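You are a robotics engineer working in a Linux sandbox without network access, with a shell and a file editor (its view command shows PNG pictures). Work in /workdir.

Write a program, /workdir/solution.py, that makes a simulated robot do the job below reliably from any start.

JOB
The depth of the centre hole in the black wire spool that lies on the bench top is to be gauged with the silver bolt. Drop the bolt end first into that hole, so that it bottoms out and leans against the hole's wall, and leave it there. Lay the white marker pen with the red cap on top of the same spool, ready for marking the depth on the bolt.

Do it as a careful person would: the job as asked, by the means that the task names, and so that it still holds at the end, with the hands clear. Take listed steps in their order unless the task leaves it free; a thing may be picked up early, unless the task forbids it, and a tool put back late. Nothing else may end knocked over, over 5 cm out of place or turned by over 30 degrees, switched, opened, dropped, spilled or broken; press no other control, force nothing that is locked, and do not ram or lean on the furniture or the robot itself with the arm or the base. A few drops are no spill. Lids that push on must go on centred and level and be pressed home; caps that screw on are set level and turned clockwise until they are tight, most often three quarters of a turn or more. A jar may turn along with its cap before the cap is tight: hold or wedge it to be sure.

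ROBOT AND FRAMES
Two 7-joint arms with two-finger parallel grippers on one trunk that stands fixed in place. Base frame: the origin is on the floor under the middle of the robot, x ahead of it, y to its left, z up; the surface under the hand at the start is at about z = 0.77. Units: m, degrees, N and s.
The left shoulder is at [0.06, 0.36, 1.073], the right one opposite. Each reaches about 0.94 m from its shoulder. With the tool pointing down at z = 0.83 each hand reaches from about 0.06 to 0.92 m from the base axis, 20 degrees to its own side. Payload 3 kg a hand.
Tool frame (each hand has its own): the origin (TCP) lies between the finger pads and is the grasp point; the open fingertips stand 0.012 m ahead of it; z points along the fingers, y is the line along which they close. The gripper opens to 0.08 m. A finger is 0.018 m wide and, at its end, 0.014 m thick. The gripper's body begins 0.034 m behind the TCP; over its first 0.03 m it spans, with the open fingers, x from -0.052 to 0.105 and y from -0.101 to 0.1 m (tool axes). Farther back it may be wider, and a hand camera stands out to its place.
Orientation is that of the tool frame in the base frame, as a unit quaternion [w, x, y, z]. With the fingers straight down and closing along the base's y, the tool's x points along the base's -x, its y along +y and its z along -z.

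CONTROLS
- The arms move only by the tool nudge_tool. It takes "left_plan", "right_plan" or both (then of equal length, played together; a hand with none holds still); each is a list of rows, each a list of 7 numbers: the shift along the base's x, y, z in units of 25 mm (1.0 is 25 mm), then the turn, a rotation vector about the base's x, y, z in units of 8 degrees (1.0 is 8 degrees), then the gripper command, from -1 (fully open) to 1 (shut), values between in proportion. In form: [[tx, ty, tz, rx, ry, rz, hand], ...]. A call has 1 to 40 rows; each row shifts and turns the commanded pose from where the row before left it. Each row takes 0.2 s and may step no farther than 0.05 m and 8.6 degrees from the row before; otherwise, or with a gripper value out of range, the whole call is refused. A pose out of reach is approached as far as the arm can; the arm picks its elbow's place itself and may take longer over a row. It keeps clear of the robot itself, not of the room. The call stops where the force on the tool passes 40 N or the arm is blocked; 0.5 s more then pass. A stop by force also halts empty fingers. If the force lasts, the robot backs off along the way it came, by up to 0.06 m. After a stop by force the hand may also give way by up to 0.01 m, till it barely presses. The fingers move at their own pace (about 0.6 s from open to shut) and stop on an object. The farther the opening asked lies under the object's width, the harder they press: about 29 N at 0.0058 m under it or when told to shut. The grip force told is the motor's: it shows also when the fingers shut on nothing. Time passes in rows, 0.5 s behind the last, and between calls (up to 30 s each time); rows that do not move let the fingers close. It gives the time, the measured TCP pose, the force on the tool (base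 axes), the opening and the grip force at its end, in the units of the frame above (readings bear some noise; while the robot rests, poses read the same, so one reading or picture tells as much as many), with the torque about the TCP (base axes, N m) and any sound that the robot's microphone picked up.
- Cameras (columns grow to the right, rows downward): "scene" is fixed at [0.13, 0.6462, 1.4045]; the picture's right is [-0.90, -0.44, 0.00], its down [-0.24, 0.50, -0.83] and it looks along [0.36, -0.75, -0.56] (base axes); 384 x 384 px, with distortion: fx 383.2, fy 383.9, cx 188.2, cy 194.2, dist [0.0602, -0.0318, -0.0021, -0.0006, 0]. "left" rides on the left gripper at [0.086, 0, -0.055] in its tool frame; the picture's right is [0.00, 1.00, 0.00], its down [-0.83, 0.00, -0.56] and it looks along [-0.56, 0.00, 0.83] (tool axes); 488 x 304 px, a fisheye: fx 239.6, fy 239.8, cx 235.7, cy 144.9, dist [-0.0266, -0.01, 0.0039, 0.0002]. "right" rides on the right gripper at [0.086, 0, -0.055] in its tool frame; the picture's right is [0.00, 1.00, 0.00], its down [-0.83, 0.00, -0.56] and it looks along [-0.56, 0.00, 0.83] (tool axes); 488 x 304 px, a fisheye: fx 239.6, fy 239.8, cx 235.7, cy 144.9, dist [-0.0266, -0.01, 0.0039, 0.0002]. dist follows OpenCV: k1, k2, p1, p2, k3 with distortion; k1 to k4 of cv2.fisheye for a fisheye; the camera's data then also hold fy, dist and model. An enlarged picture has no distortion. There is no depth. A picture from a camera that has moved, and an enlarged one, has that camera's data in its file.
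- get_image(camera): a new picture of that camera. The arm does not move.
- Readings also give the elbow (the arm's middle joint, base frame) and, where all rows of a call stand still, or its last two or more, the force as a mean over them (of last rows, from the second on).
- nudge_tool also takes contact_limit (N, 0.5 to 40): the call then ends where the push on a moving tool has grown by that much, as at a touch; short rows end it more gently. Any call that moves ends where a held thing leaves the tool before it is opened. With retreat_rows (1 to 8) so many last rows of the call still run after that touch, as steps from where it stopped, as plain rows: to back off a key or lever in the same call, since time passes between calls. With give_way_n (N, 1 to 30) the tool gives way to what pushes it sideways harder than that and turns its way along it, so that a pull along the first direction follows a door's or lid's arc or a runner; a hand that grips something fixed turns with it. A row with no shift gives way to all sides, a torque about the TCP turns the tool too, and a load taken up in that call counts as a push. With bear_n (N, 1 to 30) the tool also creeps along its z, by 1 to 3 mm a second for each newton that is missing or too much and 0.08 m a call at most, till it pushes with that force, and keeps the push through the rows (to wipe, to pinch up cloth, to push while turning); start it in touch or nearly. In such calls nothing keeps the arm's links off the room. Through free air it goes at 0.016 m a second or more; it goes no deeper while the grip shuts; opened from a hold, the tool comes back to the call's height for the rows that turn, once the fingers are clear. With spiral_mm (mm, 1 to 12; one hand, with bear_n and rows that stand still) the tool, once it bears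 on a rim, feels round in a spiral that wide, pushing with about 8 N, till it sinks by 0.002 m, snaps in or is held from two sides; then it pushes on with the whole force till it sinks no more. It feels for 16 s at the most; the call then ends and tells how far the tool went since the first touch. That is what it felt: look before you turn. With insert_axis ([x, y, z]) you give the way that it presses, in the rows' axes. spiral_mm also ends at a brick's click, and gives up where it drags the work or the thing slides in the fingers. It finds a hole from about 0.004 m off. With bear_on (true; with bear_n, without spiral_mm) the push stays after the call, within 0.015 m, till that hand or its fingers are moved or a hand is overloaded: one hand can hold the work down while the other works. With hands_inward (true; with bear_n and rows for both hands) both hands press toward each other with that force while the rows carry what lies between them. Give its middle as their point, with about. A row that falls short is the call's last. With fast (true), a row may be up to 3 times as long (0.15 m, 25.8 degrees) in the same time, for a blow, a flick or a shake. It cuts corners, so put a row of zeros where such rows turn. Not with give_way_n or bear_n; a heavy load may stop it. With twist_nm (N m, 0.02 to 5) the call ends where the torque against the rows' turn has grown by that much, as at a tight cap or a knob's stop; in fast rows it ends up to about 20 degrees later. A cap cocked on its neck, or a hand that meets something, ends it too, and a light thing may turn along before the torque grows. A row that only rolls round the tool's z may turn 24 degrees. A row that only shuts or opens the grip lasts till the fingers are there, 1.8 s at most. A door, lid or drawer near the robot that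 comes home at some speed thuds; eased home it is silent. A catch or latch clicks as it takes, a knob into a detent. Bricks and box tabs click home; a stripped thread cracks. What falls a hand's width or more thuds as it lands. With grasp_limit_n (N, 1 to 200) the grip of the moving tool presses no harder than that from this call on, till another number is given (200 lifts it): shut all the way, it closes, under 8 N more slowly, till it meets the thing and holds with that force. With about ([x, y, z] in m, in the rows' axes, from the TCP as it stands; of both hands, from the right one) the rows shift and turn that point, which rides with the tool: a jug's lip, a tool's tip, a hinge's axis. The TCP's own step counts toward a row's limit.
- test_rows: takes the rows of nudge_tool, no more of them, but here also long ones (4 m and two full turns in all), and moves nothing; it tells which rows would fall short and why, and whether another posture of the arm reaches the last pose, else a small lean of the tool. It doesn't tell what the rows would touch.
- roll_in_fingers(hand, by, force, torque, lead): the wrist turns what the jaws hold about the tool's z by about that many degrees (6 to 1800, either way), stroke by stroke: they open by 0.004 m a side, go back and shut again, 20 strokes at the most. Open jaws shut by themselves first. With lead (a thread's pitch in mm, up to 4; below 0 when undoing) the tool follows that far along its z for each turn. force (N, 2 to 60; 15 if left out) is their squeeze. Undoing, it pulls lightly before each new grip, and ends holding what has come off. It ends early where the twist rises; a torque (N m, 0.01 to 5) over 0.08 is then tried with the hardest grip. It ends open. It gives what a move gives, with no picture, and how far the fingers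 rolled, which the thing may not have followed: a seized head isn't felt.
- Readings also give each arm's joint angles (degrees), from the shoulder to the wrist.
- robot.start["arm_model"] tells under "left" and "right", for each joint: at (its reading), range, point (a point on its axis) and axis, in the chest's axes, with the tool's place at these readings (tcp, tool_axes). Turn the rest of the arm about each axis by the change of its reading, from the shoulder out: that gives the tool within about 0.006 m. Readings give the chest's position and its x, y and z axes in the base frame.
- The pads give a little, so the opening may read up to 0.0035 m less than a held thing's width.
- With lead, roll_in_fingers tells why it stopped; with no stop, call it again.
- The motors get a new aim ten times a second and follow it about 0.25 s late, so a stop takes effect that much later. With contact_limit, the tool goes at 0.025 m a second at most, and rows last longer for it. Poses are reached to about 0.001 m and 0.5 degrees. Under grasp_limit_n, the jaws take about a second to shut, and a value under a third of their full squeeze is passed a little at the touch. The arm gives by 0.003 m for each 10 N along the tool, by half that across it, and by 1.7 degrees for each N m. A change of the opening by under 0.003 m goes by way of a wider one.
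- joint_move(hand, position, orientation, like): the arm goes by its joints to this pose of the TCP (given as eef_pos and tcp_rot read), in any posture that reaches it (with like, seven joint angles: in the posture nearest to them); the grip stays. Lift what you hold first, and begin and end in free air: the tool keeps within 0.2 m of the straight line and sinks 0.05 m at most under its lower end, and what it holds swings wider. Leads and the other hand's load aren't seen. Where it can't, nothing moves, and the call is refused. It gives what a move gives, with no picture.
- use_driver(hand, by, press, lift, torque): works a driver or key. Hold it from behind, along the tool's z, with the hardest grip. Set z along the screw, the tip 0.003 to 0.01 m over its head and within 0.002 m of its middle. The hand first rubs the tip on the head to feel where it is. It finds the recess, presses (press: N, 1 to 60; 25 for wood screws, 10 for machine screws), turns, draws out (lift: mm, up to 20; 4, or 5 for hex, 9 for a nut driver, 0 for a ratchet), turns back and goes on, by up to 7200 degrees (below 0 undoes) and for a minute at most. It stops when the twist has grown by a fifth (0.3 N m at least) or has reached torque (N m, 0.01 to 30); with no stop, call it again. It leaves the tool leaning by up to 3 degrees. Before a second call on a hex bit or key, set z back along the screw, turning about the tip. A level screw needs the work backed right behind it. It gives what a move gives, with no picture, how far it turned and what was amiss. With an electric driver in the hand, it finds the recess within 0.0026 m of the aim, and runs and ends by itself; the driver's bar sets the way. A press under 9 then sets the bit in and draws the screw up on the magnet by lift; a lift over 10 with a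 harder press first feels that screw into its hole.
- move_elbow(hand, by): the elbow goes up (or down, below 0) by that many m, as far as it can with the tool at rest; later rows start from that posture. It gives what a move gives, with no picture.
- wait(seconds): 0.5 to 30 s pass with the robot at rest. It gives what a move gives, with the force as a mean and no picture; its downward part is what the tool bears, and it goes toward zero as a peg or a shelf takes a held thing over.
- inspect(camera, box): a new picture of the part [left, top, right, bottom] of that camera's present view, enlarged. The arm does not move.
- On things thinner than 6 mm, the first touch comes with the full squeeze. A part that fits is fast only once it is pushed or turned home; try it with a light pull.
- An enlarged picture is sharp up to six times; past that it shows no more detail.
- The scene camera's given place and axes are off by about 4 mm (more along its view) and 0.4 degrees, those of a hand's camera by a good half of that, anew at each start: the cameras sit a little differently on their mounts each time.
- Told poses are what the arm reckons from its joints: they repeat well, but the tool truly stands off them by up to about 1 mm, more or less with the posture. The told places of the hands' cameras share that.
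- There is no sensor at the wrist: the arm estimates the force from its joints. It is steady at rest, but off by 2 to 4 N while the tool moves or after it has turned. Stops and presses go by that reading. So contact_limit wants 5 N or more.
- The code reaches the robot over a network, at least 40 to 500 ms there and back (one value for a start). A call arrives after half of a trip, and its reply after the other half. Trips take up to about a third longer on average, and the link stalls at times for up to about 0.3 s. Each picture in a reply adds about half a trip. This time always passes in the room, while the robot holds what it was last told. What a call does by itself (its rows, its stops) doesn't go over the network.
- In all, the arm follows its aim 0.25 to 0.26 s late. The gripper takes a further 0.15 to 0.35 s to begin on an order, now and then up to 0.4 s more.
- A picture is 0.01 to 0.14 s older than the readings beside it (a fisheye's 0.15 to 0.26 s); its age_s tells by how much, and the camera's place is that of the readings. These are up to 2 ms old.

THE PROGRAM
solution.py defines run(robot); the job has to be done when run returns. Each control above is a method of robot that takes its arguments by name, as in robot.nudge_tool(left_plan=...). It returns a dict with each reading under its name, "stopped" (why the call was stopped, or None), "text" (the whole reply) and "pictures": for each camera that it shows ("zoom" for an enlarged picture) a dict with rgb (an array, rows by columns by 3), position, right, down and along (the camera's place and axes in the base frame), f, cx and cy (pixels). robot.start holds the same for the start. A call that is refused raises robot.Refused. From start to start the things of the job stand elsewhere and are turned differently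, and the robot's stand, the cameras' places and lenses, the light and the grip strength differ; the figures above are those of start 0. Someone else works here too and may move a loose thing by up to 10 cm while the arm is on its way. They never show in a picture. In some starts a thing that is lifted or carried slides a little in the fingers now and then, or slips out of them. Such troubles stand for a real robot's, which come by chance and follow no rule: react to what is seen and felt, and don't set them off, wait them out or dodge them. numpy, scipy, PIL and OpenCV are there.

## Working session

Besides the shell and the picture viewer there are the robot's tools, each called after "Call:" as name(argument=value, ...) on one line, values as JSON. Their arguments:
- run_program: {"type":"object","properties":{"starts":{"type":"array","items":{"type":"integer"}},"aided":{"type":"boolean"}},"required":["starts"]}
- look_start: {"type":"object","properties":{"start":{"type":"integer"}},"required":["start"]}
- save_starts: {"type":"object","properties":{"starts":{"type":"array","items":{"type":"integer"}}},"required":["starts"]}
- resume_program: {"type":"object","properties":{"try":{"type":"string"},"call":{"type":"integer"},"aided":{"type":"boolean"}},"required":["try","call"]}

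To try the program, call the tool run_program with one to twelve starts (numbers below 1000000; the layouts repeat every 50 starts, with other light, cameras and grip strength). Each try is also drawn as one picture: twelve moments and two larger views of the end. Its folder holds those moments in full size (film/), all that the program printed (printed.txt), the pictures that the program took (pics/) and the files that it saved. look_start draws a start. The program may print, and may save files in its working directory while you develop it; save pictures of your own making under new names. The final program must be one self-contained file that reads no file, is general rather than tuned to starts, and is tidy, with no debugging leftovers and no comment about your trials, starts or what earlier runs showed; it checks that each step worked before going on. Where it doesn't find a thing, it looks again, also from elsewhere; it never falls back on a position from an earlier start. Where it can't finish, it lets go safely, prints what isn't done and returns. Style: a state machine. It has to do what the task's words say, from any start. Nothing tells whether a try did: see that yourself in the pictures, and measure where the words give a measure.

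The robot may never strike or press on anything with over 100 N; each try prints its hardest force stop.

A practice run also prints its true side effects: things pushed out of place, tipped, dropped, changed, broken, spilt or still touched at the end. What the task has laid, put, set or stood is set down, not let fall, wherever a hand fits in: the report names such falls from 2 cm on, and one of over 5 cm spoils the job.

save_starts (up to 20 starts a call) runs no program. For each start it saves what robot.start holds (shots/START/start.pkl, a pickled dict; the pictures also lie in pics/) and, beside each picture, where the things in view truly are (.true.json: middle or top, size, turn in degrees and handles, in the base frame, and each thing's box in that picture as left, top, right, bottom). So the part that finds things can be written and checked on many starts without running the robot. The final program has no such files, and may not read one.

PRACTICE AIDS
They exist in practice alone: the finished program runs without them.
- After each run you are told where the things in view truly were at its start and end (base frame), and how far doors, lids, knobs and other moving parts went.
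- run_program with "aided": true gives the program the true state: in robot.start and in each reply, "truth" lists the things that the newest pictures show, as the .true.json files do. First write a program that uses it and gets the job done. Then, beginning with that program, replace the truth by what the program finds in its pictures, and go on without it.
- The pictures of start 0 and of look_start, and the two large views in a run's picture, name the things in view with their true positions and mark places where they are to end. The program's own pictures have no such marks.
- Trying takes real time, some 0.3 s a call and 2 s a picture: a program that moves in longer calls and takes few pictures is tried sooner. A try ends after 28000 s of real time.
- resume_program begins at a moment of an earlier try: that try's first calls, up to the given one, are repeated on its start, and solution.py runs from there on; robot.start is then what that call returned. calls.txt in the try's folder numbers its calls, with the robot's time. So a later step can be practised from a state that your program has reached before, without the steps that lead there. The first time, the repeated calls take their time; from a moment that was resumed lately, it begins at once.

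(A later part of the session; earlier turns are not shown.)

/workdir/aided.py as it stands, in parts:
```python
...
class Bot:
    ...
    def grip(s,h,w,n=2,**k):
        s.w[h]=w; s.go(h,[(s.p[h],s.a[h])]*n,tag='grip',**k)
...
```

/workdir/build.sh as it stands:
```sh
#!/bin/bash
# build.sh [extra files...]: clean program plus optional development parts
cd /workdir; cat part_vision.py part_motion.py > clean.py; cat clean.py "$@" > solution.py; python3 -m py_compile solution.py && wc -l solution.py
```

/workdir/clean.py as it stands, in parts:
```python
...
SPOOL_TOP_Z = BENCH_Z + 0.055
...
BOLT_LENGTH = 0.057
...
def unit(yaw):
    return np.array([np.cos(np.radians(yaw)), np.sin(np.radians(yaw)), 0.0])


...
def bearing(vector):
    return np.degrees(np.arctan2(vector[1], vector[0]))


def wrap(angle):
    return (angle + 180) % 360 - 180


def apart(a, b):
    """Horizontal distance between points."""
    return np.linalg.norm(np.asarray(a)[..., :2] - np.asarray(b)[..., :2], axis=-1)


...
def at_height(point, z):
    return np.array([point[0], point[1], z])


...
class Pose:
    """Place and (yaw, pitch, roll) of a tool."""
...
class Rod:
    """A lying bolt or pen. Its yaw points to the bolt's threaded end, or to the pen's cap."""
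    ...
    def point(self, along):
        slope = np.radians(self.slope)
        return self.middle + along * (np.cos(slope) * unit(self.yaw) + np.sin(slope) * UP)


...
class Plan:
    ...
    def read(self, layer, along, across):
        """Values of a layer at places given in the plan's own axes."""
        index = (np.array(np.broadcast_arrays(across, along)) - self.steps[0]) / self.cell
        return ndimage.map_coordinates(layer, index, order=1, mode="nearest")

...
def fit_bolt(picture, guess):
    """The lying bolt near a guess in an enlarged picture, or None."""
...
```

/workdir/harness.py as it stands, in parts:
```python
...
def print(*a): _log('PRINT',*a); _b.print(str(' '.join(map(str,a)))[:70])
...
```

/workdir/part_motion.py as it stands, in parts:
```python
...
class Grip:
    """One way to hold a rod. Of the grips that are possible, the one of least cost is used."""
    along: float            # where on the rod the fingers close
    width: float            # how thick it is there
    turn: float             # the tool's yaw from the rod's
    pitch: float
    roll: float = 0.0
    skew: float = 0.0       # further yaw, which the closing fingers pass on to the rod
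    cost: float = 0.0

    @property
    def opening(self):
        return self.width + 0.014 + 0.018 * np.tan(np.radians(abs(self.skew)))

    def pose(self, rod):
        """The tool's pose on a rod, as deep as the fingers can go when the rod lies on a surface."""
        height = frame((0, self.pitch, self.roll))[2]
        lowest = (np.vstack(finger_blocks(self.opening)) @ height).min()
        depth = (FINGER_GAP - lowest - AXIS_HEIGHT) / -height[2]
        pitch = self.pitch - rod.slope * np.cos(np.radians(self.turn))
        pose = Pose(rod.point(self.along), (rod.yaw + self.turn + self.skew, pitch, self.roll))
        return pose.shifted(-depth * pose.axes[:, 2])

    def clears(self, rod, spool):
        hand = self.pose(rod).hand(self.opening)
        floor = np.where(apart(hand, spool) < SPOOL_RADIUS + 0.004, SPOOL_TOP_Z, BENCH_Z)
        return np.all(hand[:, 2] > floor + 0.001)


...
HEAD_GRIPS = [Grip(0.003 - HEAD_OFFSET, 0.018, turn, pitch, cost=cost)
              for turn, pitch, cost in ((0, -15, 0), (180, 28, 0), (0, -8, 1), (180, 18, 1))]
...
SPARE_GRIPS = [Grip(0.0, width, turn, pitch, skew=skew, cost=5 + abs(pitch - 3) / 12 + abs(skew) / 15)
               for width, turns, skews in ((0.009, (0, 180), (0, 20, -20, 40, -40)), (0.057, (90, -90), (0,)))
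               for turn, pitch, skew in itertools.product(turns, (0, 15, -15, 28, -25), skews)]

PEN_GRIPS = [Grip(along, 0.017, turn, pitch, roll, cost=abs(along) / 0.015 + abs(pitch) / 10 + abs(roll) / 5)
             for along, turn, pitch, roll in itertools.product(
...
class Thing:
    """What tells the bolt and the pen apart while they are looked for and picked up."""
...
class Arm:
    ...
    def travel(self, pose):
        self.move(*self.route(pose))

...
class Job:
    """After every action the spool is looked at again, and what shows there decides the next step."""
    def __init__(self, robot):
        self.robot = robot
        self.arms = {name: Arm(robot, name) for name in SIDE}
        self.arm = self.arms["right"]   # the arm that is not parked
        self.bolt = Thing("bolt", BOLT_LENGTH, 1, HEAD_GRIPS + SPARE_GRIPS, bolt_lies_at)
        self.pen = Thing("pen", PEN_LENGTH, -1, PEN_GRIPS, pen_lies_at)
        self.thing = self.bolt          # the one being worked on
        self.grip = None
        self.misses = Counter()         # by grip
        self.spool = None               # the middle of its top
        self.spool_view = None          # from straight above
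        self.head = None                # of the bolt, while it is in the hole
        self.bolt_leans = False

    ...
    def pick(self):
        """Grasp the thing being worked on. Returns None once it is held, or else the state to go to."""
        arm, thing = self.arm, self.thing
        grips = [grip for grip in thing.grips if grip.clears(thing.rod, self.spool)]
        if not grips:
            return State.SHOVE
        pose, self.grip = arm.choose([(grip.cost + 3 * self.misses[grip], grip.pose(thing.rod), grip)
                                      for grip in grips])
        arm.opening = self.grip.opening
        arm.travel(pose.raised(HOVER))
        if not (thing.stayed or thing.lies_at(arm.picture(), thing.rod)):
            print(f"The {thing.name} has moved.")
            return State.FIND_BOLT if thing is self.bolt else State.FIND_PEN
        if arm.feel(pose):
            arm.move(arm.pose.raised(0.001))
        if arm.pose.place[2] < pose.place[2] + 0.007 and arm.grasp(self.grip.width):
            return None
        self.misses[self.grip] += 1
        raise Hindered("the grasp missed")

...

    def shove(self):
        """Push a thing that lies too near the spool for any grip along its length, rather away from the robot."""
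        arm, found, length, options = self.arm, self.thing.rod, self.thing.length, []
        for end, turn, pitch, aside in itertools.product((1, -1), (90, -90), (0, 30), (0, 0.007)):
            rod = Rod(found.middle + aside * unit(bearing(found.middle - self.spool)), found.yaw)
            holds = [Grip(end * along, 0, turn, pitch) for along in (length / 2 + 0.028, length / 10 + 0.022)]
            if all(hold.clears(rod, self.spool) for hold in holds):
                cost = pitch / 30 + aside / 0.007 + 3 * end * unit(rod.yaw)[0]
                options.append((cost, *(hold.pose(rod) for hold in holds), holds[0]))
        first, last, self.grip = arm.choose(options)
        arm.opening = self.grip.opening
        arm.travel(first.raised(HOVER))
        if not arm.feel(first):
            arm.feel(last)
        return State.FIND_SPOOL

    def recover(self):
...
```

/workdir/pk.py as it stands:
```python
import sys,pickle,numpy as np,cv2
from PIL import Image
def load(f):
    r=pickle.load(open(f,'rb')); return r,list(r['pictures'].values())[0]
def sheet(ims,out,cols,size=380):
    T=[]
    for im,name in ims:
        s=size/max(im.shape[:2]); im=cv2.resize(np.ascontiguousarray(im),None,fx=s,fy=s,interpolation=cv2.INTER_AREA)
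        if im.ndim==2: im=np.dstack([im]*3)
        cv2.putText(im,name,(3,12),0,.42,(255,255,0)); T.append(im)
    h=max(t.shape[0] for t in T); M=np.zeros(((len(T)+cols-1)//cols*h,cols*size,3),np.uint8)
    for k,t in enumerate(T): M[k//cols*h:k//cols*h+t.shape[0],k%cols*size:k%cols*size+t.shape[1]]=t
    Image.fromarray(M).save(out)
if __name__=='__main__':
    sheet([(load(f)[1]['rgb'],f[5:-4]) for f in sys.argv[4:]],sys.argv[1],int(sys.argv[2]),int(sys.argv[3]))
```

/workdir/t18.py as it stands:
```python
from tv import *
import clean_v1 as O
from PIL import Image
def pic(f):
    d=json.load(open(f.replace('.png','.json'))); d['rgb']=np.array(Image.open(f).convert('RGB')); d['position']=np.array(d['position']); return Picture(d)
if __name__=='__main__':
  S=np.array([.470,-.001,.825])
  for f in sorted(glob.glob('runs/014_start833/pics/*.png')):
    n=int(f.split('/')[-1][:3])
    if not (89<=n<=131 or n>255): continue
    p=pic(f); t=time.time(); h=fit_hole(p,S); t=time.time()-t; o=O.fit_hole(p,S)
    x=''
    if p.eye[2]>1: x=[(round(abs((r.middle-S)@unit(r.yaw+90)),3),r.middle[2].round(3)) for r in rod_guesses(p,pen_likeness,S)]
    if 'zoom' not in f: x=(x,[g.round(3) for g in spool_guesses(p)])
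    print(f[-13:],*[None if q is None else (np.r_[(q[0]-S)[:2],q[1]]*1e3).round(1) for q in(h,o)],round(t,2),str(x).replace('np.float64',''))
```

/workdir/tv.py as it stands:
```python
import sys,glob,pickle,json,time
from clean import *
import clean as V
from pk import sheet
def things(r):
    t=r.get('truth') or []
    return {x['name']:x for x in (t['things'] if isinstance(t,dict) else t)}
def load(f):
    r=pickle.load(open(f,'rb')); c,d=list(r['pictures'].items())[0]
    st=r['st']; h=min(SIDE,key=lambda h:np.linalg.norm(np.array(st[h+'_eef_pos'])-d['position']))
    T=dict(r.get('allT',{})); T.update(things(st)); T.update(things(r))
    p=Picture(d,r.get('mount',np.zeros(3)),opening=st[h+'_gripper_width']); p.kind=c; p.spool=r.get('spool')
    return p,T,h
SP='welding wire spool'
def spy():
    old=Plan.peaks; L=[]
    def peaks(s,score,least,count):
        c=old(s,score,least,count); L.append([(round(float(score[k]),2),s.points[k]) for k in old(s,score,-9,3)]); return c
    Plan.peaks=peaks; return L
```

View /workdir/o.png

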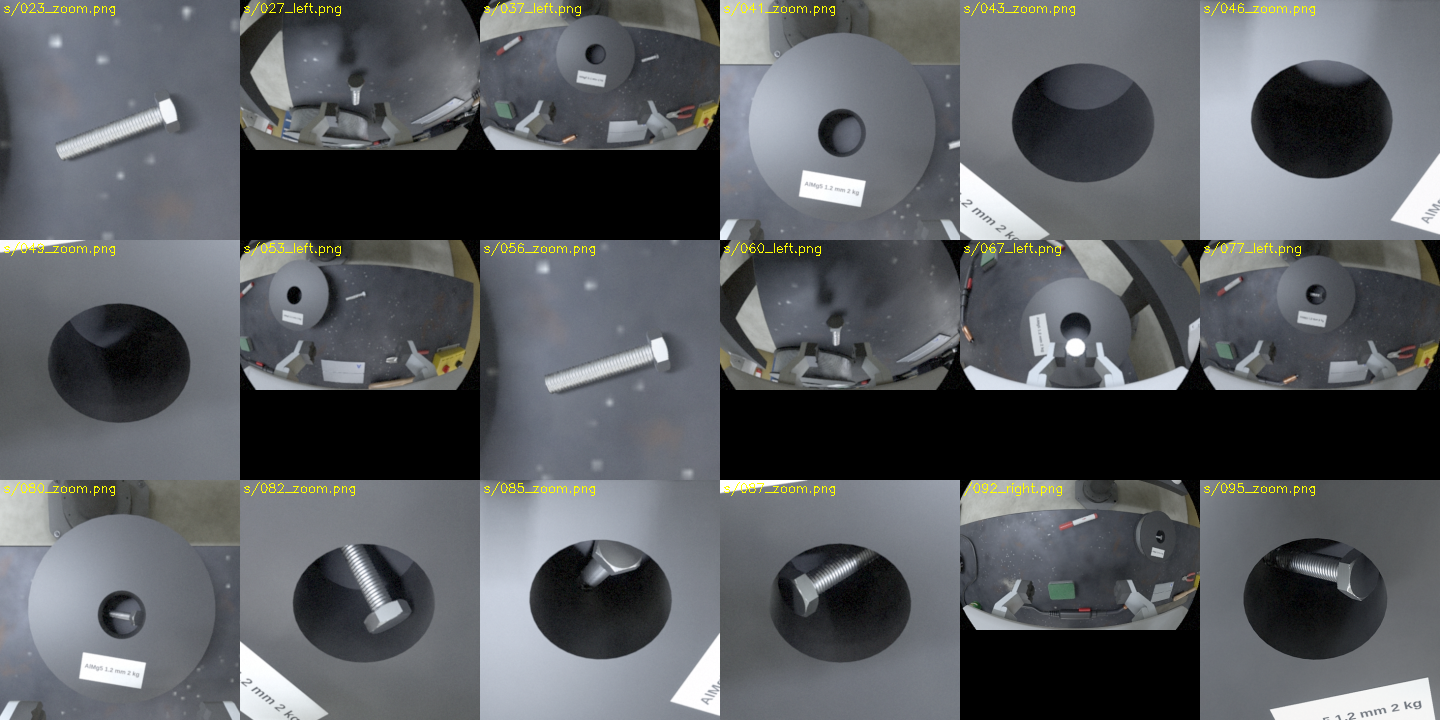

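View /workdir/o2.png

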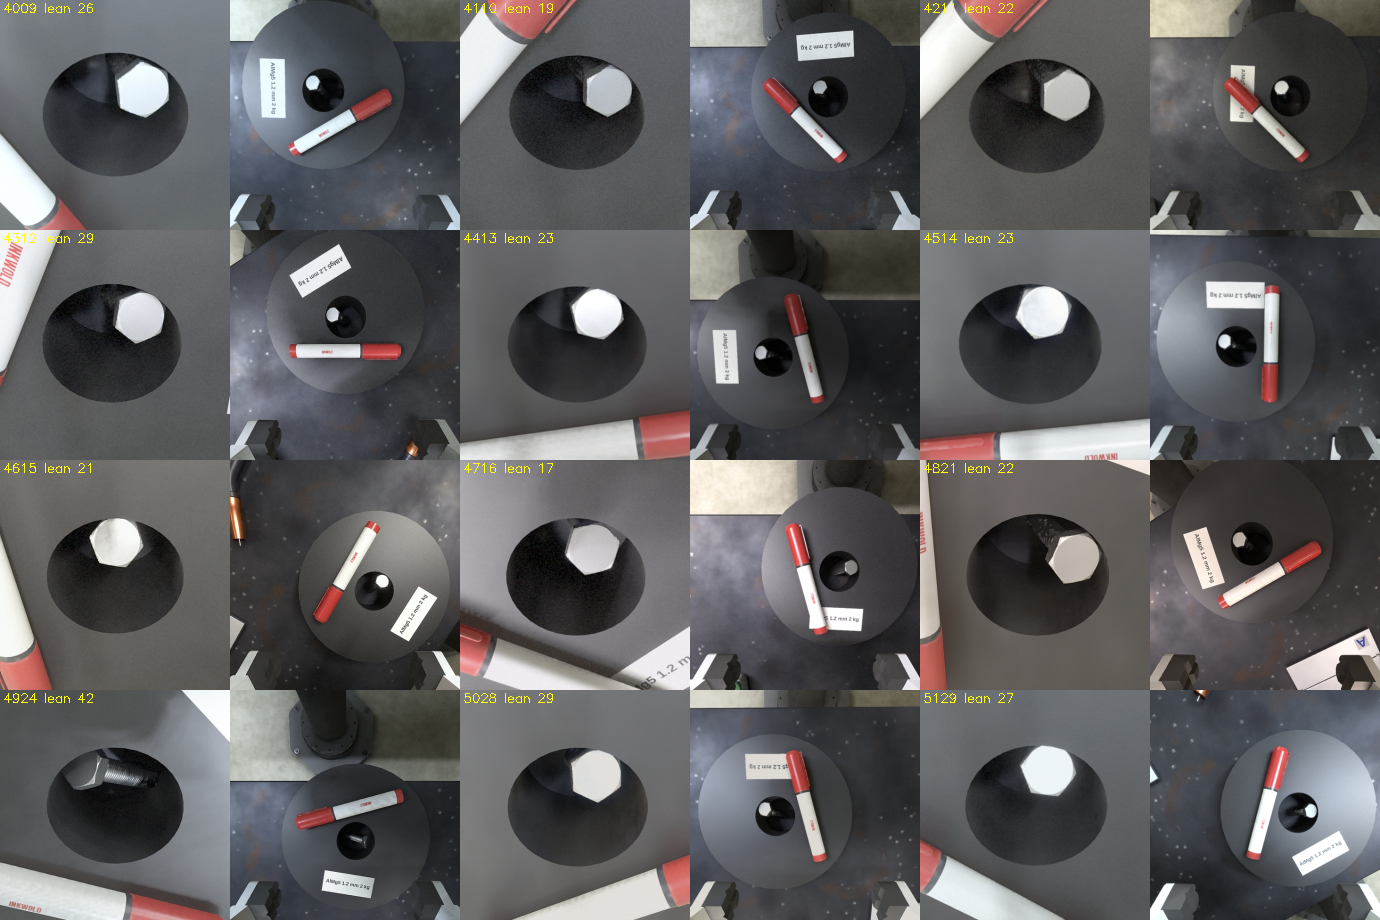

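Call:
run_program(starts=[6017,6118,6219,6320,6431,6533,6638,6740,6843,6944,7047,7149])

```text
start 6017: the program ran to its end; ended at 1014 s after 587 calls; force stops 0; side effects: none; picture: runs/018_start6017/film.png
truly, at the start (base frame, m): bolt middle [0.47, 0.413, 0.779], turned -55.0 degrees; welding wire spool middle [0.489, 0.169, 0.797], turned 9.0 degrees; marker pen middle [0.425, -0.082, 0.779], turned -39.0 degrees; gas nozzle middle [0.75, 0.012, 0.788], turned -145.0 degrees; pliers middle [0.672, 0.46, 0.778], turned -94.0 degrees
truly, at the end (base frame, m): bolt middle [0.538, 0.262, 0.775], turned -28.0 degrees; welding wire spool middle [0.489, 0.169, 0.797], turned 9.0 degrees; marker pen middle [0.425, -0.082, 0.779], turned -39.0 degrees; pliers middle [0.672, 0.46, 0.778], turned -94.0 degrees
truly, parts that move: front push clamp lever turns from 0 (shut) to 72 (open) degrees: -0 at the start, -0 to -0 on the way, -0 at the end; torch trigger slides from 0 (shut) to 5 (open) mm: -0 at the start, -0 to -0 on the way, -0 at the end; arc switch turns from 0 (shut) to 60 (open) degrees: 0 at the start, 0 to 0 on the way, 0 at the end; work lamp switch turns from 0 (shut) to 60 (open) degrees: 60 at the start, 60 to 60 on the way, 60 at the end; front push clamp link turns from 0 (shut) to 36 (open) degrees: -0 at the start, -0 to -0 on the way, -0 at the end
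drop_bolt: the held thing slipped out
drop_bolt: the held thing slipped out
shove: no fitting pose is in reach
shove: no fitting pose is in reach
shove: no fitting pose is in reach
shove: no fitting pose is in reach
shove: no fitting pose is in reach
shove: no fitting pose is in reach
shove: no fitting pose is in reach
shove: no fitting pose is in reach
shove: no fitting pose is in reach
shove: no fitting pose is in reach
shove: no fitting pose is in reach
shove: no fitting pose is in reach
shove: no fitting pose is in reach
shove: no fitting pose is in reach
Not done: the bolt is not seen to lean in the hole.
Not done: the pen is not seen to lie on the spool.

start 6118: the program ran to its end; ended at 204 s after 111 calls; force stops 0; side effects: none; picture: runs/018_start6118/film.png
truly, at the start (base frame, m): bolt middle [0.549, 0.157, 0.779], turned 18.0 degrees; welding wire spool middle [0.48, -0.05, 0.797], turned -90.0 degrees; marker pen middle [0.363, -0.303, 0.779], turned -76.0 degrees; abrasive sponge middle [0.615, -0.32, 0.786]; torch trigger middle [0.707, -0.233, 0.788], slid to -0.0 (shut 0.0, open 0.005); welding torch middle [0.711, -0.201, 0.788], turned -145.0 degrees; aluminium test plate middle [0.68, 0.175, 0.773], turned -92.0 degrees; gas nozzle middle [0.7, -0.038, 0.788], turned -145.0 degrees; wire brush middle [0.725, 0.4, 0.79], turned -86.0 degrees; pliers middle [0.622, 0.409, 0.778], turned -94.0 degrees; front push clamp lever middle [0.927, 0.043, 0.969], turned to -0.0 degrees (shut 0.0, open 72.0); rusty steel flat bar middle [0.8, 0.265, 0.772], turned -90.0 degrees; front push clamp link middle [0.939, 0.043, 0.938], turned to -0.0 degrees (shut 0.0, open 36.0)
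truly, at the end (base frame, m): bolt middle [0.478, -0.055, 0.799], turned 52.0 degrees; welding wire spool middle [0.48, -0.05, 0.797], turned -90.0 degrees; marker pen middle [0.518, -0.04, 0.834], turned -75.0 degrees; pliers middle [0.622, 0.409, 0.778], turned -94.0 degrees; abrasive sponge middle [0.615, -0.32, 0.786]; arc switch middle [0.688, 0.585, 0.832], turned to 0.0 degrees (shut 0.0, open 60.0)
truly, parts that move: torch trigger slides from 0 (shut) to 5 (open) mm: -0 at the start, -0 to -0 on the way, -0 at the end; front push clamp lever turns from 0 (shut) to 72 (open) degrees: -0 at the start, -0 to -0 on the way, -0 at the end; front push clamp link turns from 0 (shut) to 36 (open) degrees: -0 at the start, -0 to -0 on the way, -0 at the end; arc switch turns from 0 (shut) to 60 (open) degrees: 0 at the start, 0 to 0 on the way, 0 at the end
Done: the bolt leans in the hole and the pen lies on the spool.

start 6219: the program ran to its end; ended at 215 s after 94 calls; force stops 0; side effects: none; picture: runs/018_start6219/film.png
truly, at the start (base frame, m): bolt middle [0.486, 0.299, 0.779], turned 151.0 degrees; welding wire spool middle [0.48, 0.05, 0.797], turned -90.0 degrees; marker pen middle [0.416, -0.252, 0.779], turned 174.0 degrees; abrasive sponge middle [0.615, -0.22, 0.786]; torch trigger middle [0.707, -0.133, 0.788], slid to -0.0 (shut 0.0, open 0.005); welding torch middle [0.711, -0.101, 0.788], turned -145.0 degrees; aluminium test plate middle [0.68, 0.275, 0.773], turned -92.0 degrees; gas nozzle middle [0.7, 0.062, 0.788], turned -145.0 degrees; front push clamp lever middle [0.927, 0.143, 0.969], turned to -0.0 degrees (shut 0.0, open 72.0); wire brush middle [0.725, 0.5, 0.79], turned -86.0 degrees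; rusty steel flat bar middle [0.8, 0.365, 0.772], turned -90.0 degrees; front push clamp link middle [0.939, 0.143, 0.938], turned to -0.0 degrees (shut 0.0, open 36.0); pliers middle [0.622, 0.509, 0.778], turned -94.0 degrees
truly, at the end (base frame, m): bolt middle [0.484, 0.045, 0.799], turned 104.0 degrees; welding wire spool middle [0.48, 0.05, 0.797], turned -90.0 degrees; marker pen middle [0.482, 0.093, 0.834], turned -179.0 degrees; pliers middle [0.622, 0.509, 0.778], turned -94.0 degrees
truly, parts that move: torch trigger slides from 0 (shut) to 5 (open) mm: -0 at the start, -0 to -0 on the way, -0 at the end; front push clamp lever turns from 0 (shut) to 72 (open) degrees: -0 at the start, -0 to -0 on the way, -0 at the end; front push clamp link turns from 0 (shut) to 36 (open) degrees: -0 at the start, -0 to -0 on the way, -0 at the end; arc switch turns from 0 (shut) to 60 (open) degrees: 0 at the start, 0 to 0 on the way, 0 at the end
Done: the bolt leans in the hole and the pen lies on the spool.

start 6320: the program ran to its end; ended at 209 s after 104 calls; force stops 0; side effects: none; picture: runs/018_start6320/film.png
truly, at the start (base frame, m): bolt middle [0.576, 0.261, 0.779], turned -77.0 degrees; welding wire spool middle [0.404, -0.015, 0.797], turned -9.0 degrees; marker pen middle [0.426, -0.326, 0.779], turned 18.0 degrees; abrasive sponge middle [0.615, -0.32, 0.786]; torch trigger middle [0.707, -0.233, 0.788], slid to -0.0 (shut 0.0, open 0.005); welding torch middle [0.711, -0.201, 0.788], turned -145.0 degrees; gas nozzle middle [0.7, -0.038, 0.788], turned -145.0 degrees; aluminium test plate middle [0.68, 0.175, 0.773], turned -92.0 degrees; pliers middle [0.622, 0.409, 0.778], turned -94.0 degrees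; wire brush middle [0.725, 0.4, 0.79], turned -86.0 degrees; front push clamp lever middle [0.927, 0.043, 0.969], turned to -0.0 degrees (shut 0.0, open 72.0)
truly, at the end (base frame, m): bolt middle [0.397, -0.016, 0.799], turned 25.0 degrees; welding wire spool middle [0.404, -0.015, 0.797], turned -9.0 degrees; marker pen middle [0.414, -0.06, 0.834], turned 15.0 degrees; pliers middle [0.622, 0.409, 0.778], turned -94.0 degrees; abrasive sponge middle [0.615, -0.32, 0.786]; arc switch middle [0.688, 0.585, 0.832], turned to 0.0 degrees (shut 0.0, open 60.0)
truly, parts that move: torch trigger slides from 0 (shut) to 5 (open) mm: -0 at the start, -0 to -0 on the way, -0 at the end; front push clamp lever turns from 0 (shut) to 72 (open) degrees: -0 at the start, -0 to -0 on the way, -0 at the end; arc switch turns from 0 (shut) to 60 (open) degrees: 0 at the start, 0 to 0 on the way, 0 at the end; front push clamp link turns from 0 (shut) to 36 (open) degrees: -0 at the start, -0 to -0 on the way, -0 at the end; work lamp switch turns from 0 (shut) to 60 (open) degrees: 60 at the start, 60 to 60 on the way, 60 at the end
The bolt has moved.
Done: the bolt leans in the hole and the pen lies on the spool.

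start 6431: the program ran to its end; ended at 202 s after 94 calls; force stops 0; side effects: none; picture: runs/018_start6431/film.png
truly, at the start (base frame, m): bolt middle [0.695, 0.087, 0.779], turned -115.0 degrees; welding wire spool middle [0.53, 0.0, 0.797], turned -90.0 degrees; marker pen middle [0.444, -0.222, 0.779], turned 132.0 degrees; aluminium test plate middle [0.73, 0.225, 0.773], turned -92.0 degrees; wire brush middle [0.775, 0.45, 0.79], turned -86.0 degrees; abrasive sponge middle [0.665, -0.27, 0.786]; pliers middle [0.672, 0.459, 0.778], turned -94.0 degrees; rusty steel flat bar middle [0.85, 0.315, 0.772], turned -90.0 degrees; torch trigger middle [0.757, -0.183, 0.788], slid to -0.0 (shut 0.0, open 0.005); welding torch middle [0.761, -0.151, 0.788], turned -145.0 degrees; gas nozzle middle [0.75, 0.012, 0.788], turned -145.0 degrees; front push clamp lever middle [0.977, 0.093, 0.969], turned to -0.0 degrees (shut 0.0, open 72.0); front push clamp link middle [0.989, 0.093, 0.938], turned to -0.0 degrees (shut 0.0, open 36.0); arc switch middle [0.738, 0.635, 0.832], turned to 0.0 degrees (shut 0.0, open 60.0)
truly, at the end (base frame, m): bolt middle [0.529, -0.006, 0.799], turned 70.0 degrees; welding wire spool middle [0.53, 0.0, 0.797], turned -90.0 degrees; marker pen middle [0.562, 0.03, 0.834], turned 136.0 degrees; pliers middle [0.672, 0.459, 0.778], turned -94.0 degrees
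truly, parts that move: torch trigger slides from 0 (shut) to 5 (open) mm: -0 at the start, -0 to -0 on the way, -0 at the end; front push clamp lever turns from 0 (shut) to 72 (open) degrees: -0 at the start, -0 to -0 on the way, -0 at the end; front push clamp link turns from 0 (shut) to 36 (open) degrees: -0 at the start, -0 to -0 on the way, -0 at the end; arc switch turns from 0 (shut) to 60 (open) degrees: 0 at the start, 0 to 0 on the way, 0 at the end; front push clamp plunger slides from 0 (shut) to 35 (open) mm: 0.7 at the start, 0.7 to 0.7 on the way, 0.7 at the end
Done: the bolt leans in the hole and the pen lies on the spool.

start 6533: the program ran to its end; ended at 209 s after 104 calls; force stops 0; side effects: none; picture: runs/018_start6533/film.png
truly, at the start (base frame, m): bolt middle [0.427, 0.328, 0.779], turned 14.0 degrees; welding wire spool middle [0.47, -0.001, 0.797], turned 90.0 degrees; marker pen middle [0.472, -0.242, 0.779], turned -140.0 degrees; abrasive sponge middle [0.665, -0.27, 0.786]; torch trigger middle [0.757, -0.183, 0.788], slid to -0.0 (shut 0.0, open 0.005); welding torch middle [0.761, -0.151, 0.788], turned -145.0 degrees; pliers middle [0.672, 0.459, 0.778], turned -94.0 degrees; aluminium test plate middle [0.73, 0.225, 0.773], turned -92.0 degrees; wire brush middle [0.775, 0.45, 0.79], turned -86.0 degrees; gas nozzle middle [0.75, 0.012, 0.788], turned -145.0 degrees; rusty steel flat bar middle [0.85, 0.315, 0.772], turned -90.0 degrees; arc switch middle [0.738, 0.635, 0.832], turned to 0.0 degrees (shut 0.0, open 60.0)
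truly, at the end (base frame, m): bolt middle [0.463, -0.002, 0.799], turned 30.0 degrees; welding wire spool middle [0.47, -0.001, 0.797], turned 90.0 degrees; marker pen middle [0.501, -0.031, 0.834], turned -135.0 degrees; pliers middle [0.672, 0.459, 0.778], turned -94.0 degrees
truly, parts that move: torch trigger slides from 0 (shut) to 5 (open) mm: -0 at the start, -0 to -0 on the way, -0 at the end; arc switch turns from 0 (shut) to 60 (open) degrees: 0 at the start, 0 to 0 on the way, 0 at the end
The bolt has moved.
Done: the bolt leans in the hole and the pen lies on the spool.

start 6638: the program ran to its end; ended at 199 s after 94 calls; force stops 0; side effects: none; picture: runs/018_start6638/film.png
truly, at the start (base frame, m): bolt middle [0.628, 0.254, 0.779], turned -45.0 degrees; welding wire spool middle [0.507, -0.02, 0.797], turned -96.0 degrees; marker pen middle [0.525, -0.242, 0.779], turned -102.0 degrees; aluminium test plate middle [0.78, 0.225, 0.773], turned -92.0 degrees; abrasive sponge middle [0.715, -0.27, 0.786]; torch trigger middle [0.807, -0.183, 0.788], slid to -0.0 (shut 0.0, open 0.005); pliers middle [0.722, 0.459, 0.778], turned -94.0 degrees; welding torch middle [0.811, -0.151, 0.788], turned -145.0 degrees; wire brush middle [0.825, 0.45, 0.79], turned -86.0 degrees; gas nozzle middle [0.8, 0.012, 0.788], turned -145.0 degrees; rusty steel flat bar middle [0.9, 0.315, 0.772], turned -90.0 degrees
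truly, at the end (base frame, m): bolt middle [0.505, -0.024, 0.799], turned 61.0 degrees; welding wire spool middle [0.507, -0.02, 0.797], turned -96.0 degrees; marker pen middle [0.547, -0.029, 0.834], turned -105.0 degrees
truly, parts that move: torch trigger slides from 0 (shut) to 5 (open) mm: -0 at the start, -0 to -0 on the way, -0 at the end; front push clamp lever turns from 0 (shut) to 72 (open) degrees: -0 at the start, -0 to -0 on the way, -0 at the end; arc switch turns from 0 (shut) to 60 (open) degrees: 0 at the start, 0 to 0 on the way, 0 at the end
Done: the bolt leans in the hole and the pen lies on the spool.

start 6740: the program ran to its end; ended at 255 s after 122 calls; force stops 0; side effects: none; picture: runs/018_start6740/film.png
truly, at the start (base frame, m): bolt middle [0.499, 0.234, 0.779], turned 139.0 degrees; welding wire spool middle [0.467, 0.05, 0.797], turned 95.0 degrees; marker pen middle [0.494, -0.182, 0.779], turned 164.0 degrees; abrasive sponge middle [0.665, -0.27, 0.786]; torch trigger middle [0.757, -0.183, 0.788], slid to -0.0 (shut 0.0, open 0.005); welding torch middle [0.761, -0.151, 0.788], turned -145.0 degrees; aluminium test plate middle [0.73, 0.225, 0.773], turned -92.0 degrees; pliers middle [0.672, 0.459, 0.778], turned -94.0 degrees; wire brush middle [0.775, 0.45, 0.79], turned -86.0 degrees; gas nozzle middle [0.75, 0.012, 0.788], turned -145.0 degrees
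truly, at the end (base frame, m): bolt middle [0.475, 0.046, 0.799], turned 107.0 degrees; welding wire spool middle [0.467, 0.05, 0.797], turned 95.0 degrees; marker pen middle [0.48, 0.094, 0.834], turned 165.0 degrees; pliers middle [0.672, 0.459, 0.778], turned -94.0 degrees
truly, parts that move: torch trigger slides from 0 (shut) to 5 (open) mm: -0 at the start, -0 to -0 on the way, -0 at the end; front push clamp lever turns from 0 (shut) to 72 (open) degrees: -0 at the start, -0 to -0 on the way, -0 at the end
The bolt has moved.
Done: the bolt leans in the hole and the pen lies on the spool.

start 6843: the program ran to its end; ended at 251 s after 112 calls; force stops 0; side effects: none; picture: runs/018_start6843/film.png
truly, at the start (base frame, m): bolt middle [0.554, 0.124, 0.779], turned -4.0 degrees; welding wire spool middle [0.53, 0.0, 0.797], turned -90.0 degrees; marker pen middle [0.419, -0.186, 0.779], turned -161.0 degrees; abrasive sponge middle [0.665, -0.27, 0.786]; torch trigger middle [0.757, -0.183, 0.788], slid to -0.0 (shut 0.0, open 0.005); aluminium test plate middle [0.73, 0.225, 0.773], turned -92.0 degrees; welding torch middle [0.761, -0.151, 0.788], turned -145.0 degrees; front push clamp lever middle [0.977, 0.093, 0.969], turned to -0.0 degrees (shut 0.0, open 72.0); gas nozzle middle [0.75, 0.012, 0.788], turned -145.0 degrees; front push clamp link middle [0.989, 0.093, 0.938], turned to -0.0 degrees (shut 0.0, open 36.0); wire brush middle [0.775, 0.45, 0.79], turned -86.0 degrees; rusty steel flat bar middle [0.85, 0.315, 0.772], turned -90.0 degrees; pliers middle [0.672, 0.459, 0.778], turned -94.0 degrees
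truly, at the end (base frame, m): bolt middle [0.531, -0.006, 0.799], turned 78.0 degrees; welding wire spool middle [0.53, 0.0, 0.797], turned -90.0 degrees; marker pen middle [0.508, 0.038, 0.834], turned -150.0 degrees; pliers middle [0.672, 0.459, 0.778], turned -94.0 degrees
truly, parts that move: torch trigger slides from 0 (shut) to 5 (open) mm: -0 at the start, -0 to -0 on the way, -0 at the end; front push clamp lever turns from 0 (shut) to 72 (open) degrees: -0 at the start, -0 to -0 on the way, -0 at the end; front push clamp link turns from 0 (shut) to 36 (open) degrees: -0 at the start, -0 to -0 on the way, -0 at the end
Done: the bolt leans in the hole and the pen lies on the spool.

start 6944: the program ran to its end; ended at 238 s after 106 calls; force stops 0; side effects: none; picture: runs/018_start6944/film.png
truly, at the start (base frame, m): bolt middle [0.569, 0.117, 0.779], turned -99.0 degrees; welding wire spool middle [0.53, -0.05, 0.797], turned -90.0 degrees; marker pen middle [0.49, -0.355, 0.779], turned -6.0 degrees; abrasive sponge middle [0.665, -0.32, 0.786]; aluminium test plate middle [0.73, 0.175, 0.773], turned -92.0 degrees; torch trigger middle [0.757, -0.233, 0.788], slid to -0.0 (shut 0.0, open 0.005); gas nozzle middle [0.75, -0.038, 0.788], turned -145.0 degrees; welding torch middle [0.761, -0.201, 0.788], turned -145.0 degrees
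truly, at the end (base frame, m): bolt middle [0.53, -0.057, 0.799], turned 65.0 degrees; welding wire spool middle [0.53, -0.05, 0.797], turned -90.0 degrees; marker pen middle [0.53, -0.009, 0.834], turned 0.0 degrees; pliers middle [0.672, 0.409, 0.778], turned -94.0 degrees; abrasive sponge middle [0.665, -0.32, 0.786]
truly, parts that move: torch trigger slides from 0 (shut) to 5 (open) mm: -0 at the start, -0 to -0 on the way, -0 at the end
Done: the bolt leans in the hole and the pen lies on the spool.

start 7047: the program ran to its end; ended at 284 s after 130 calls; force stops 0; side effects: none; picture: runs/018_start7047/film.png
truly, at the start (base frame, m): bolt middle [0.439, 0.268, 0.779], turned -130.0 degrees; welding wire spool middle [0.405, 0.017, 0.797], turned 4.0 degrees; marker pen middle [0.408, -0.164, 0.779], turned -8.0 degrees; abrasive sponge middle [0.615, -0.27, 0.786]; torch trigger middle [0.707, -0.183, 0.788], slid to -0.0 (shut 0.0, open 0.005); welding torch middle [0.711, -0.151, 0.788], turned -145.0 degrees; aluminium test plate middle [0.68, 0.225, 0.773], turned -92.0 degrees; gas nozzle middle [0.7, 0.012, 0.788], turned -145.0 degrees; wire brush middle [0.725, 0.45, 0.79], turned -86.0 degrees; front push clamp lever middle [0.927, 0.093, 0.969], turned to -0.0 degrees (shut 0.0, open 72.0); pliers middle [0.622, 0.459, 0.778], turned -94.0 degrees; rusty steel flat bar middle [0.8, 0.315, 0.772], turned -90.0 degrees; front push clamp link middle [0.939, 0.093, 0.938], turned to -0.0 degrees (shut 0.0, open 36.0)
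truly, at the end (base frame, m): bolt middle [0.407, 0.025, 0.799], turned -89.0 degrees; welding wire spool middle [0.405, 0.017, 0.797], turned 4.0 degrees; marker pen middle [0.404, -0.028, 0.834], turned 0.0 degrees; pliers middle [0.622, 0.459, 0.778], turned -94.0 degrees; abrasive sponge middle [0.615, -0.27, 0.786]; arc switch middle [0.688, 0.635, 0.832], turned to 0.0 degrees (shut 0.0, open 60.0)
truly, parts that move: torch trigger slides from 0 (shut) to 5 (open) mm: -0 at the start, -0 to -0 on the way, -0 at the end; front push clamp lever turns from 0 (shut) to 72 (open) degrees: -0 at the start, -0 to -0 on the way, -0 at the end; front push clamp link turns from 0 (shut) to 36 (open) degrees: -0 at the start, -0 to -0 on the way, -0 at the end; arc switch turns from 0 (shut) to 60 (open) degrees: 0 at the start, 0 to 0 on the way, 0 at the end; work lamp switch turns from 0 (shut) to 60 (open) degrees: 60 at the start, 60 to 60 on the way, 60 at the end
The bolt has moved.
drop_bolt: the held thing slipped out
Done: the bolt leans in the hole and the pen lies on the spool.

start 7149: the program ran to its end; ended at 208 s after 104 calls; force stops 0; side effects: none; picture: runs/018_start7149/film.png
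truly, at the start (base frame, m): bolt middle [0.372, 0.386, 0.779], turned -58.0 degrees; welding wire spool middle [0.416, -0.05, 0.797], turned -94.0 degrees; marker pen middle [0.375, -0.245, 0.779], turned 173.0 degrees; aluminium test plate middle [0.68, 0.225, 0.773], turned -92.0 degrees; wire brush middle [0.725, 0.45, 0.79], turned -86.0 degrees; pliers middle [0.622, 0.459, 0.778], turned -94.0 degrees; rusty steel flat bar middle [0.8, 0.315, 0.772], turned -90.0 degrees; abrasive sponge middle [0.615, -0.27, 0.786]; gas nozzle middle [0.7, 0.012, 0.788], turned -145.0 degrees; front push clamp lever middle [0.927, 0.093, 0.969], turned to -0.0 degrees (shut 0.0, open 72.0); torch trigger middle [0.707, -0.183, 0.788], slid to -0.0 (shut 0.0, open 0.005); front push clamp link middle [0.939, 0.093, 0.938], turned to -0.0 degrees (shut 0.0, open 36.0); welding torch middle [0.711, -0.151, 0.788], turned -145.0 degrees
truly, at the end (base frame, m): bolt middle [0.414, -0.056, 0.799], turned 45.0 degrees; welding wire spool middle [0.416, -0.05, 0.797], turned -94.0 degrees; marker pen middle [0.416, -0.005, 0.834], turned 180.0 degrees; pliers middle [0.622, 0.459, 0.778], turned -94.0 degrees; abrasive sponge middle [0.615, -0.27, 0.786]; arc switch middle [0.688, 0.635, 0.832], turned to 0.0 degrees (shut 0.0, open 60.0)
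truly, parts that move: front push clamp lever turns from 0 (shut) to 72 (open) degrees: -0 at the start, -0 to -0 on the way, -0 at the end; torch trigger slides from 0 (shut) to 5 (open) mm: -0 at the start, -0 to -0 on the way, -0 at the end; front push clamp link turns from 0 (shut) to 36 (open) degrees: -0 at the start, -0 to -0 on the way, -0 at the end; arc switch turns from 0 (shut) to 60 (open) degrees: 0 at the start, 0 to 0 on the way, 0 at the end; work lamp switch turns from 0 (shut) to 60 (open) degrees: 60 at the start, 60 to 60 on the way, 60 at the end
The bolt has moved.
Done: the bolt leans in the hole and the pen lies on the spool.
```

```bash
cd /workdir && cp clean.py clean_v2.py && cat > t20.py <<'E'
from t18 import *
F=sorted(glob.glob('runs/018_start6017/pics/*.png')); print([f.split('/')[-1][:-4] for f in F[:40]])
S=np.array([.489,.169,.825]); B=np.array([.538,.262,.779]); ims=[]
for f in F[12:]:
    p=pic(f)
    if 'zoom' in f and apart(p.eye,B)<.035 and p.eye[2]<1:
        r=fit_bolt(p,Rod(at_height(p.eye,.779),-28))
        if len(ims)<8: print(f[-13:],r and (r.middle.round(4),round(r.yaw),apart(r.middle,S).round(4),wrap(r.yaw-bearing(r.middle-S)).round())); ims.append(((255*(p.data['rgb']/255)**.6).astype(np.uint8),f[-13:]))
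sheet(ims[:4],'o.png',4,300)
E
python3 t20.py; cat t12.py
```

```text
['000_left', '000_right', '000_scene', '005_left', '008_zoom', '011_zoom', '013_zoom', '016_zoom', '020_left', '023_zoom', '027_left', '038_left', '041_zoom', '044_zoom', '046_zoom', '049_zoom', '053_left', '056_zoom', '060_left', '071_left', '074_zoom', '076_zoom', '079_zoom', '082_zoom', '086_left', '089_zoom', '099_left', '103_zoom', '105_zoom', '107_zoom', '110_zoom', '113_left', '117_zoom', '127_left', '130_zoom', '132_zoom', '134_zoom', '137_zoom', '140_left', '143_zoom']
/117_zoom.png (array([0.5205, 0.2713, 0.779 ]), -24, np.float64(0.1071), np.float64(-97.0))
/143_zoom.png (array([0.5401, 0.263 , 0.779 ]), -27, np.float64(0.107), np.float64(-88.0))
/170_zoom.png (array([0.5201, 0.2729, 0.779 ]), -27, np.float64(0.1084), np.float64(-100.0))
/195_zoom.png (array([0.538 , 0.2623, 0.779 ]), -29, np.float64(0.1054), np.float64(-91.0))
/242_zoom.png (array([0.5376, 0.2626, 0.779 ]), -29, np.float64(0.1055), np.float64(-92.0))
/262_zoom.png (array([0.5379, 0.2622, 0.779 ]), -29, np.float64(0.1052), np.float64(-91.0))
/301_zoom.png (array([0.5378, 0.2627, 0.779 ]), -29, np.float64(0.1057), np.float64(-91.0))
/340_zoom.png (array([0.5373, 0.2626, 0.779 ]), -30, np.float64(0.1053), np.float64(-93.0))
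from tv import *
S=np.array([0,0,SPOOL_TOP_Z])
for name,G,L,R in(('bolt',HEAD_GRIPS+SPARE_GRIPS,.028,np.arange(.11,.2,.01)),('pen',PEN_GRIPS,.0675,np.arange(.11,.2,.01))):
    G=sorted(G,key=lambda g:g.cost); print(name,len(G))
    for r in R:
        o=f'{r:.2f} '
        for yaw in range(0,181,15):
            rod=Rod(np.array([r,0,BENCH_Z+.009]),yaw)
            if min(apart(rod.point(s),S) for s in np.linspace(-L,L,21))<.104: o+='   . '; continue
            t0=time.time(); g=next((g for g in G if g.clears(rod,S)),None); o+=f'{g.cost:4.1f} ' if g else '  XX '
            if not g: dt=time.time()-t0
        print(o)
    print(dt)
```

View /workdir/o.png

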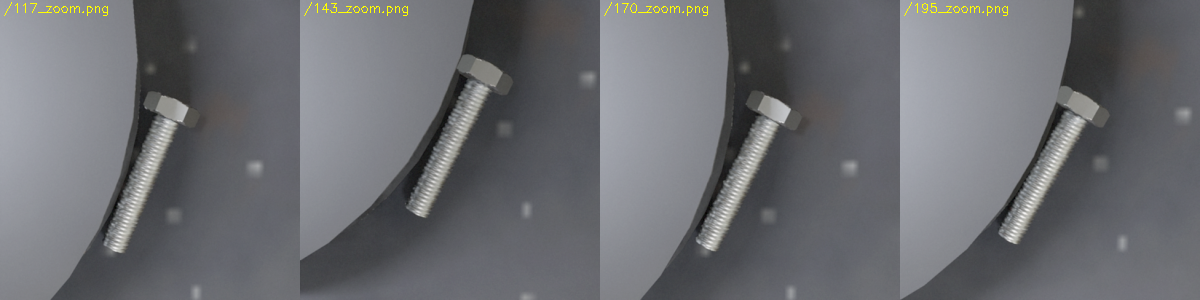

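```bash
cd /workdir && python3 - <<'E'
s=open('part_motion.py').read()
s=s.replace('''    cost: float = 0.0

    @property''','''    back: float = 0.0       # how far the fingers stand off the rod's axis, away from the camera's side
    cost: float = 0.0

    @property''')
s=s.replace('''        pitch = self.pitch - rod.slope * np.cos(np.radians(self.turn))
        pose = Pose(rod.point(self.along), (rod.yaw + self.turn + self.skew, pitch, self.roll))
''','''        yaw = rod.yaw + self.turn + self.skew
        pitch = self.pitch - rod.slope * np.cos(np.radians(self.turn))
        pose = Pose(rod.point(self.along) + self.back * unit(yaw), (yaw, pitch, self.roll))
''')
s=s.replace('SPOOL_RADIUS + 0.004, SPOOL_TOP_Z','SPOOL_RADIUS + 0.003, SPOOL_TOP_Z')
s=s.replace('''PEN_GRIPS = [''','''# These take it by its ends where it lies along the foot of the spool.
CORNER_GRIPS = [Grip(along, BOLT_LENGTH, turn, 21, back=back, cost=9 + abs(along) / 0.003 + back / 0.002)
                for along, turn, back in itertools.product((0, 0.003, -0.003), (90, -90), (0, 0.002, 0.004))]

PEN_GRIPS = [''')
s=s.replace('(0.057, (90, -90), (0,)))','(BOLT_LENGTH, (90, -90), (0,)))')
s=s.replace('HEAD_GRIPS + SPARE_GRIPS, bolt_lies_at','HEAD_GRIPS + SPARE_GRIPS + CORNER_GRIPS, bolt_lies_at')
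a=s.index('    def shove(self):'); b=s.index('        arm.opening = self.grip.opening\n        arm.travel(first')
s=s[:a]+'''    def shove(self):
        """Push a thing that lies too near the spool along its length, to where it is best gripped."""
        arm, thing, rod, options = self.arm, self.thing, self.thing.rod, []
        for end, push in itertools.product((1, -1), np.arange(0.012, 0.11, 0.008)):
            pushed = Rod(rod.point(-end * push), rod.yaw)
            outcome = min((grip.cost for grip in thing.grips if grip.clears(pushed, self.spool)), default=30)
            touch = thing.length / 2 + 0.0215
            for turn, pitch, back in itertools.product((90, -90), (0, 21), (0, 0.004, 0.008)):
                stroke = [Grip(end * along, 0, turn, pitch, back=back)
                          for along in np.linspace(touch + 0.007, touch - push, 5)]
                if all(grip.clears(rod, self.spool) for grip in stroke):
                    toward_edge = end * push * unit(rod.yaw)[0]
                    cost = outcome + (push + toward_edge) / 0.03 + pitch / 30 + back / 0.003
                    options.append((cost, stroke[0].pose(rod), stroke[-1].pose(rod), stroke[0]))
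        first, last, self.grip = arm.choose(options)
'''+s[b:]
open('part_motion.py','w').write(s)
E
./build.sh; cat > t21.py <<'E'
from tv import *
S=np.array([0.5,0,SPOOL_TOP_Z])
class Stop(Exception): pass
class A:
    def choose(s,o): raise Stop(min(o,key=lambda x:x[0]) if o else None)
for name,G,L,H,SS in(('bolt',HEAD_GRIPS+SPARE_GRIPS+CORNER_GRIPS,.057,(.08,.09,.096,.101,.104,.106,.108,.111,.115),np.arange(0,.101,.01)),('pen',PEN_GRIPS,.135,(.1,.106,.109,.115,.125,.14,.155),np.arange(0,.141,.02))):
    j=Job.__new__(Job); j.arm=A(); j.spool=S; j.thing=Thing(name,L,1,G,None); print(name,np.round(SS*1e3)); G=sorted(G,key=lambda g:g.cost)
    for h in H:
        o=f'{h:.3f} '
        for s_ in SS:
            rod=Rod(np.array([.5+h,s_,.779]),90); j.thing.rod=rod
            if min(apart(rod.point(s),S) for s in np.linspace(-L/2,L/2,21))<.1035: o+='    .   '; continue
            g=next((g for g in G if g.clears(rod,S)),None)
            if g: o+=f'{g.cost:6.1f}  '; continue
            t=time.time()
            try: j.shove()
            except Stop as e:
                r=e.args[0]; o+='   XX   ' if r is None else f'{(r[2].place-r[1].place)[1]*1e3:+4.0f}/{r[0]:<3.0f}'
            t=time.time()-t
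        print(o)
    print(t)
E
python3 t21.py
```

```text
1022 solution.py
bolt [  0.  10.  20.  30.  40.  50.  60.  70.  80.  90. 100.]
0.080     .       .       .       .       .       .       .       .       .       .      7.1  
0.090     .       .       .       .       .       .       .       .      8.7     7.3     6.6  
0.096     .       .       .       .       .       .       .      8.7     8.4     7.3     6.6  
0.101     .       .       .       .       .       .    -19/34    8.7     7.9     7.3     6.6  
0.104   11.0   -19/15  -27/15  -35/15  -43/14  -51/16    8.7     8.7     7.9     7.3     6.6  
0.106   10.0    11.0  -107/7  -115/7   +91/11 +115/8     8.7     8.4     7.9     7.1     6.6  
0.108    7.1    10.0    11.0  -115/7   -43/9  +115/8     8.7     8.4     7.1     7.1     6.6  
0.111    7.1     7.1    10.0    10.0    10.0    10.0     8.7     7.1     7.1     7.1     6.6  
0.115    6.0     6.0     6.0     6.0     6.0     6.0     6.0     6.0     6.0     6.0     6.0  
2.054889678955078
pen [  0.  20.  40.  60.  80. 100. 120. 140.]
0.100     .       .       .       .       .      2.0     1.0     0.0  
0.106  -91/8  +115/7     5.0     5.0     3.0     2.0     1.0     0.0  
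0.109  -91/7  +115/6     5.0     5.0     3.0     2.0     1.0     0.0  
0.115  -83/5     7.5     5.0     5.0     2.0     2.0     1.0     0.0  
0.125    7.5     5.0     5.0     3.0     2.0     1.0     1.0     0.0  
0.140    2.0     2.0     2.0     2.0     2.0     1.0     0.0     0.0  
0.155    2.0     2.0     2.0     1.0     1.0     1.0     0.0     0.0  
3.715312957763672
```

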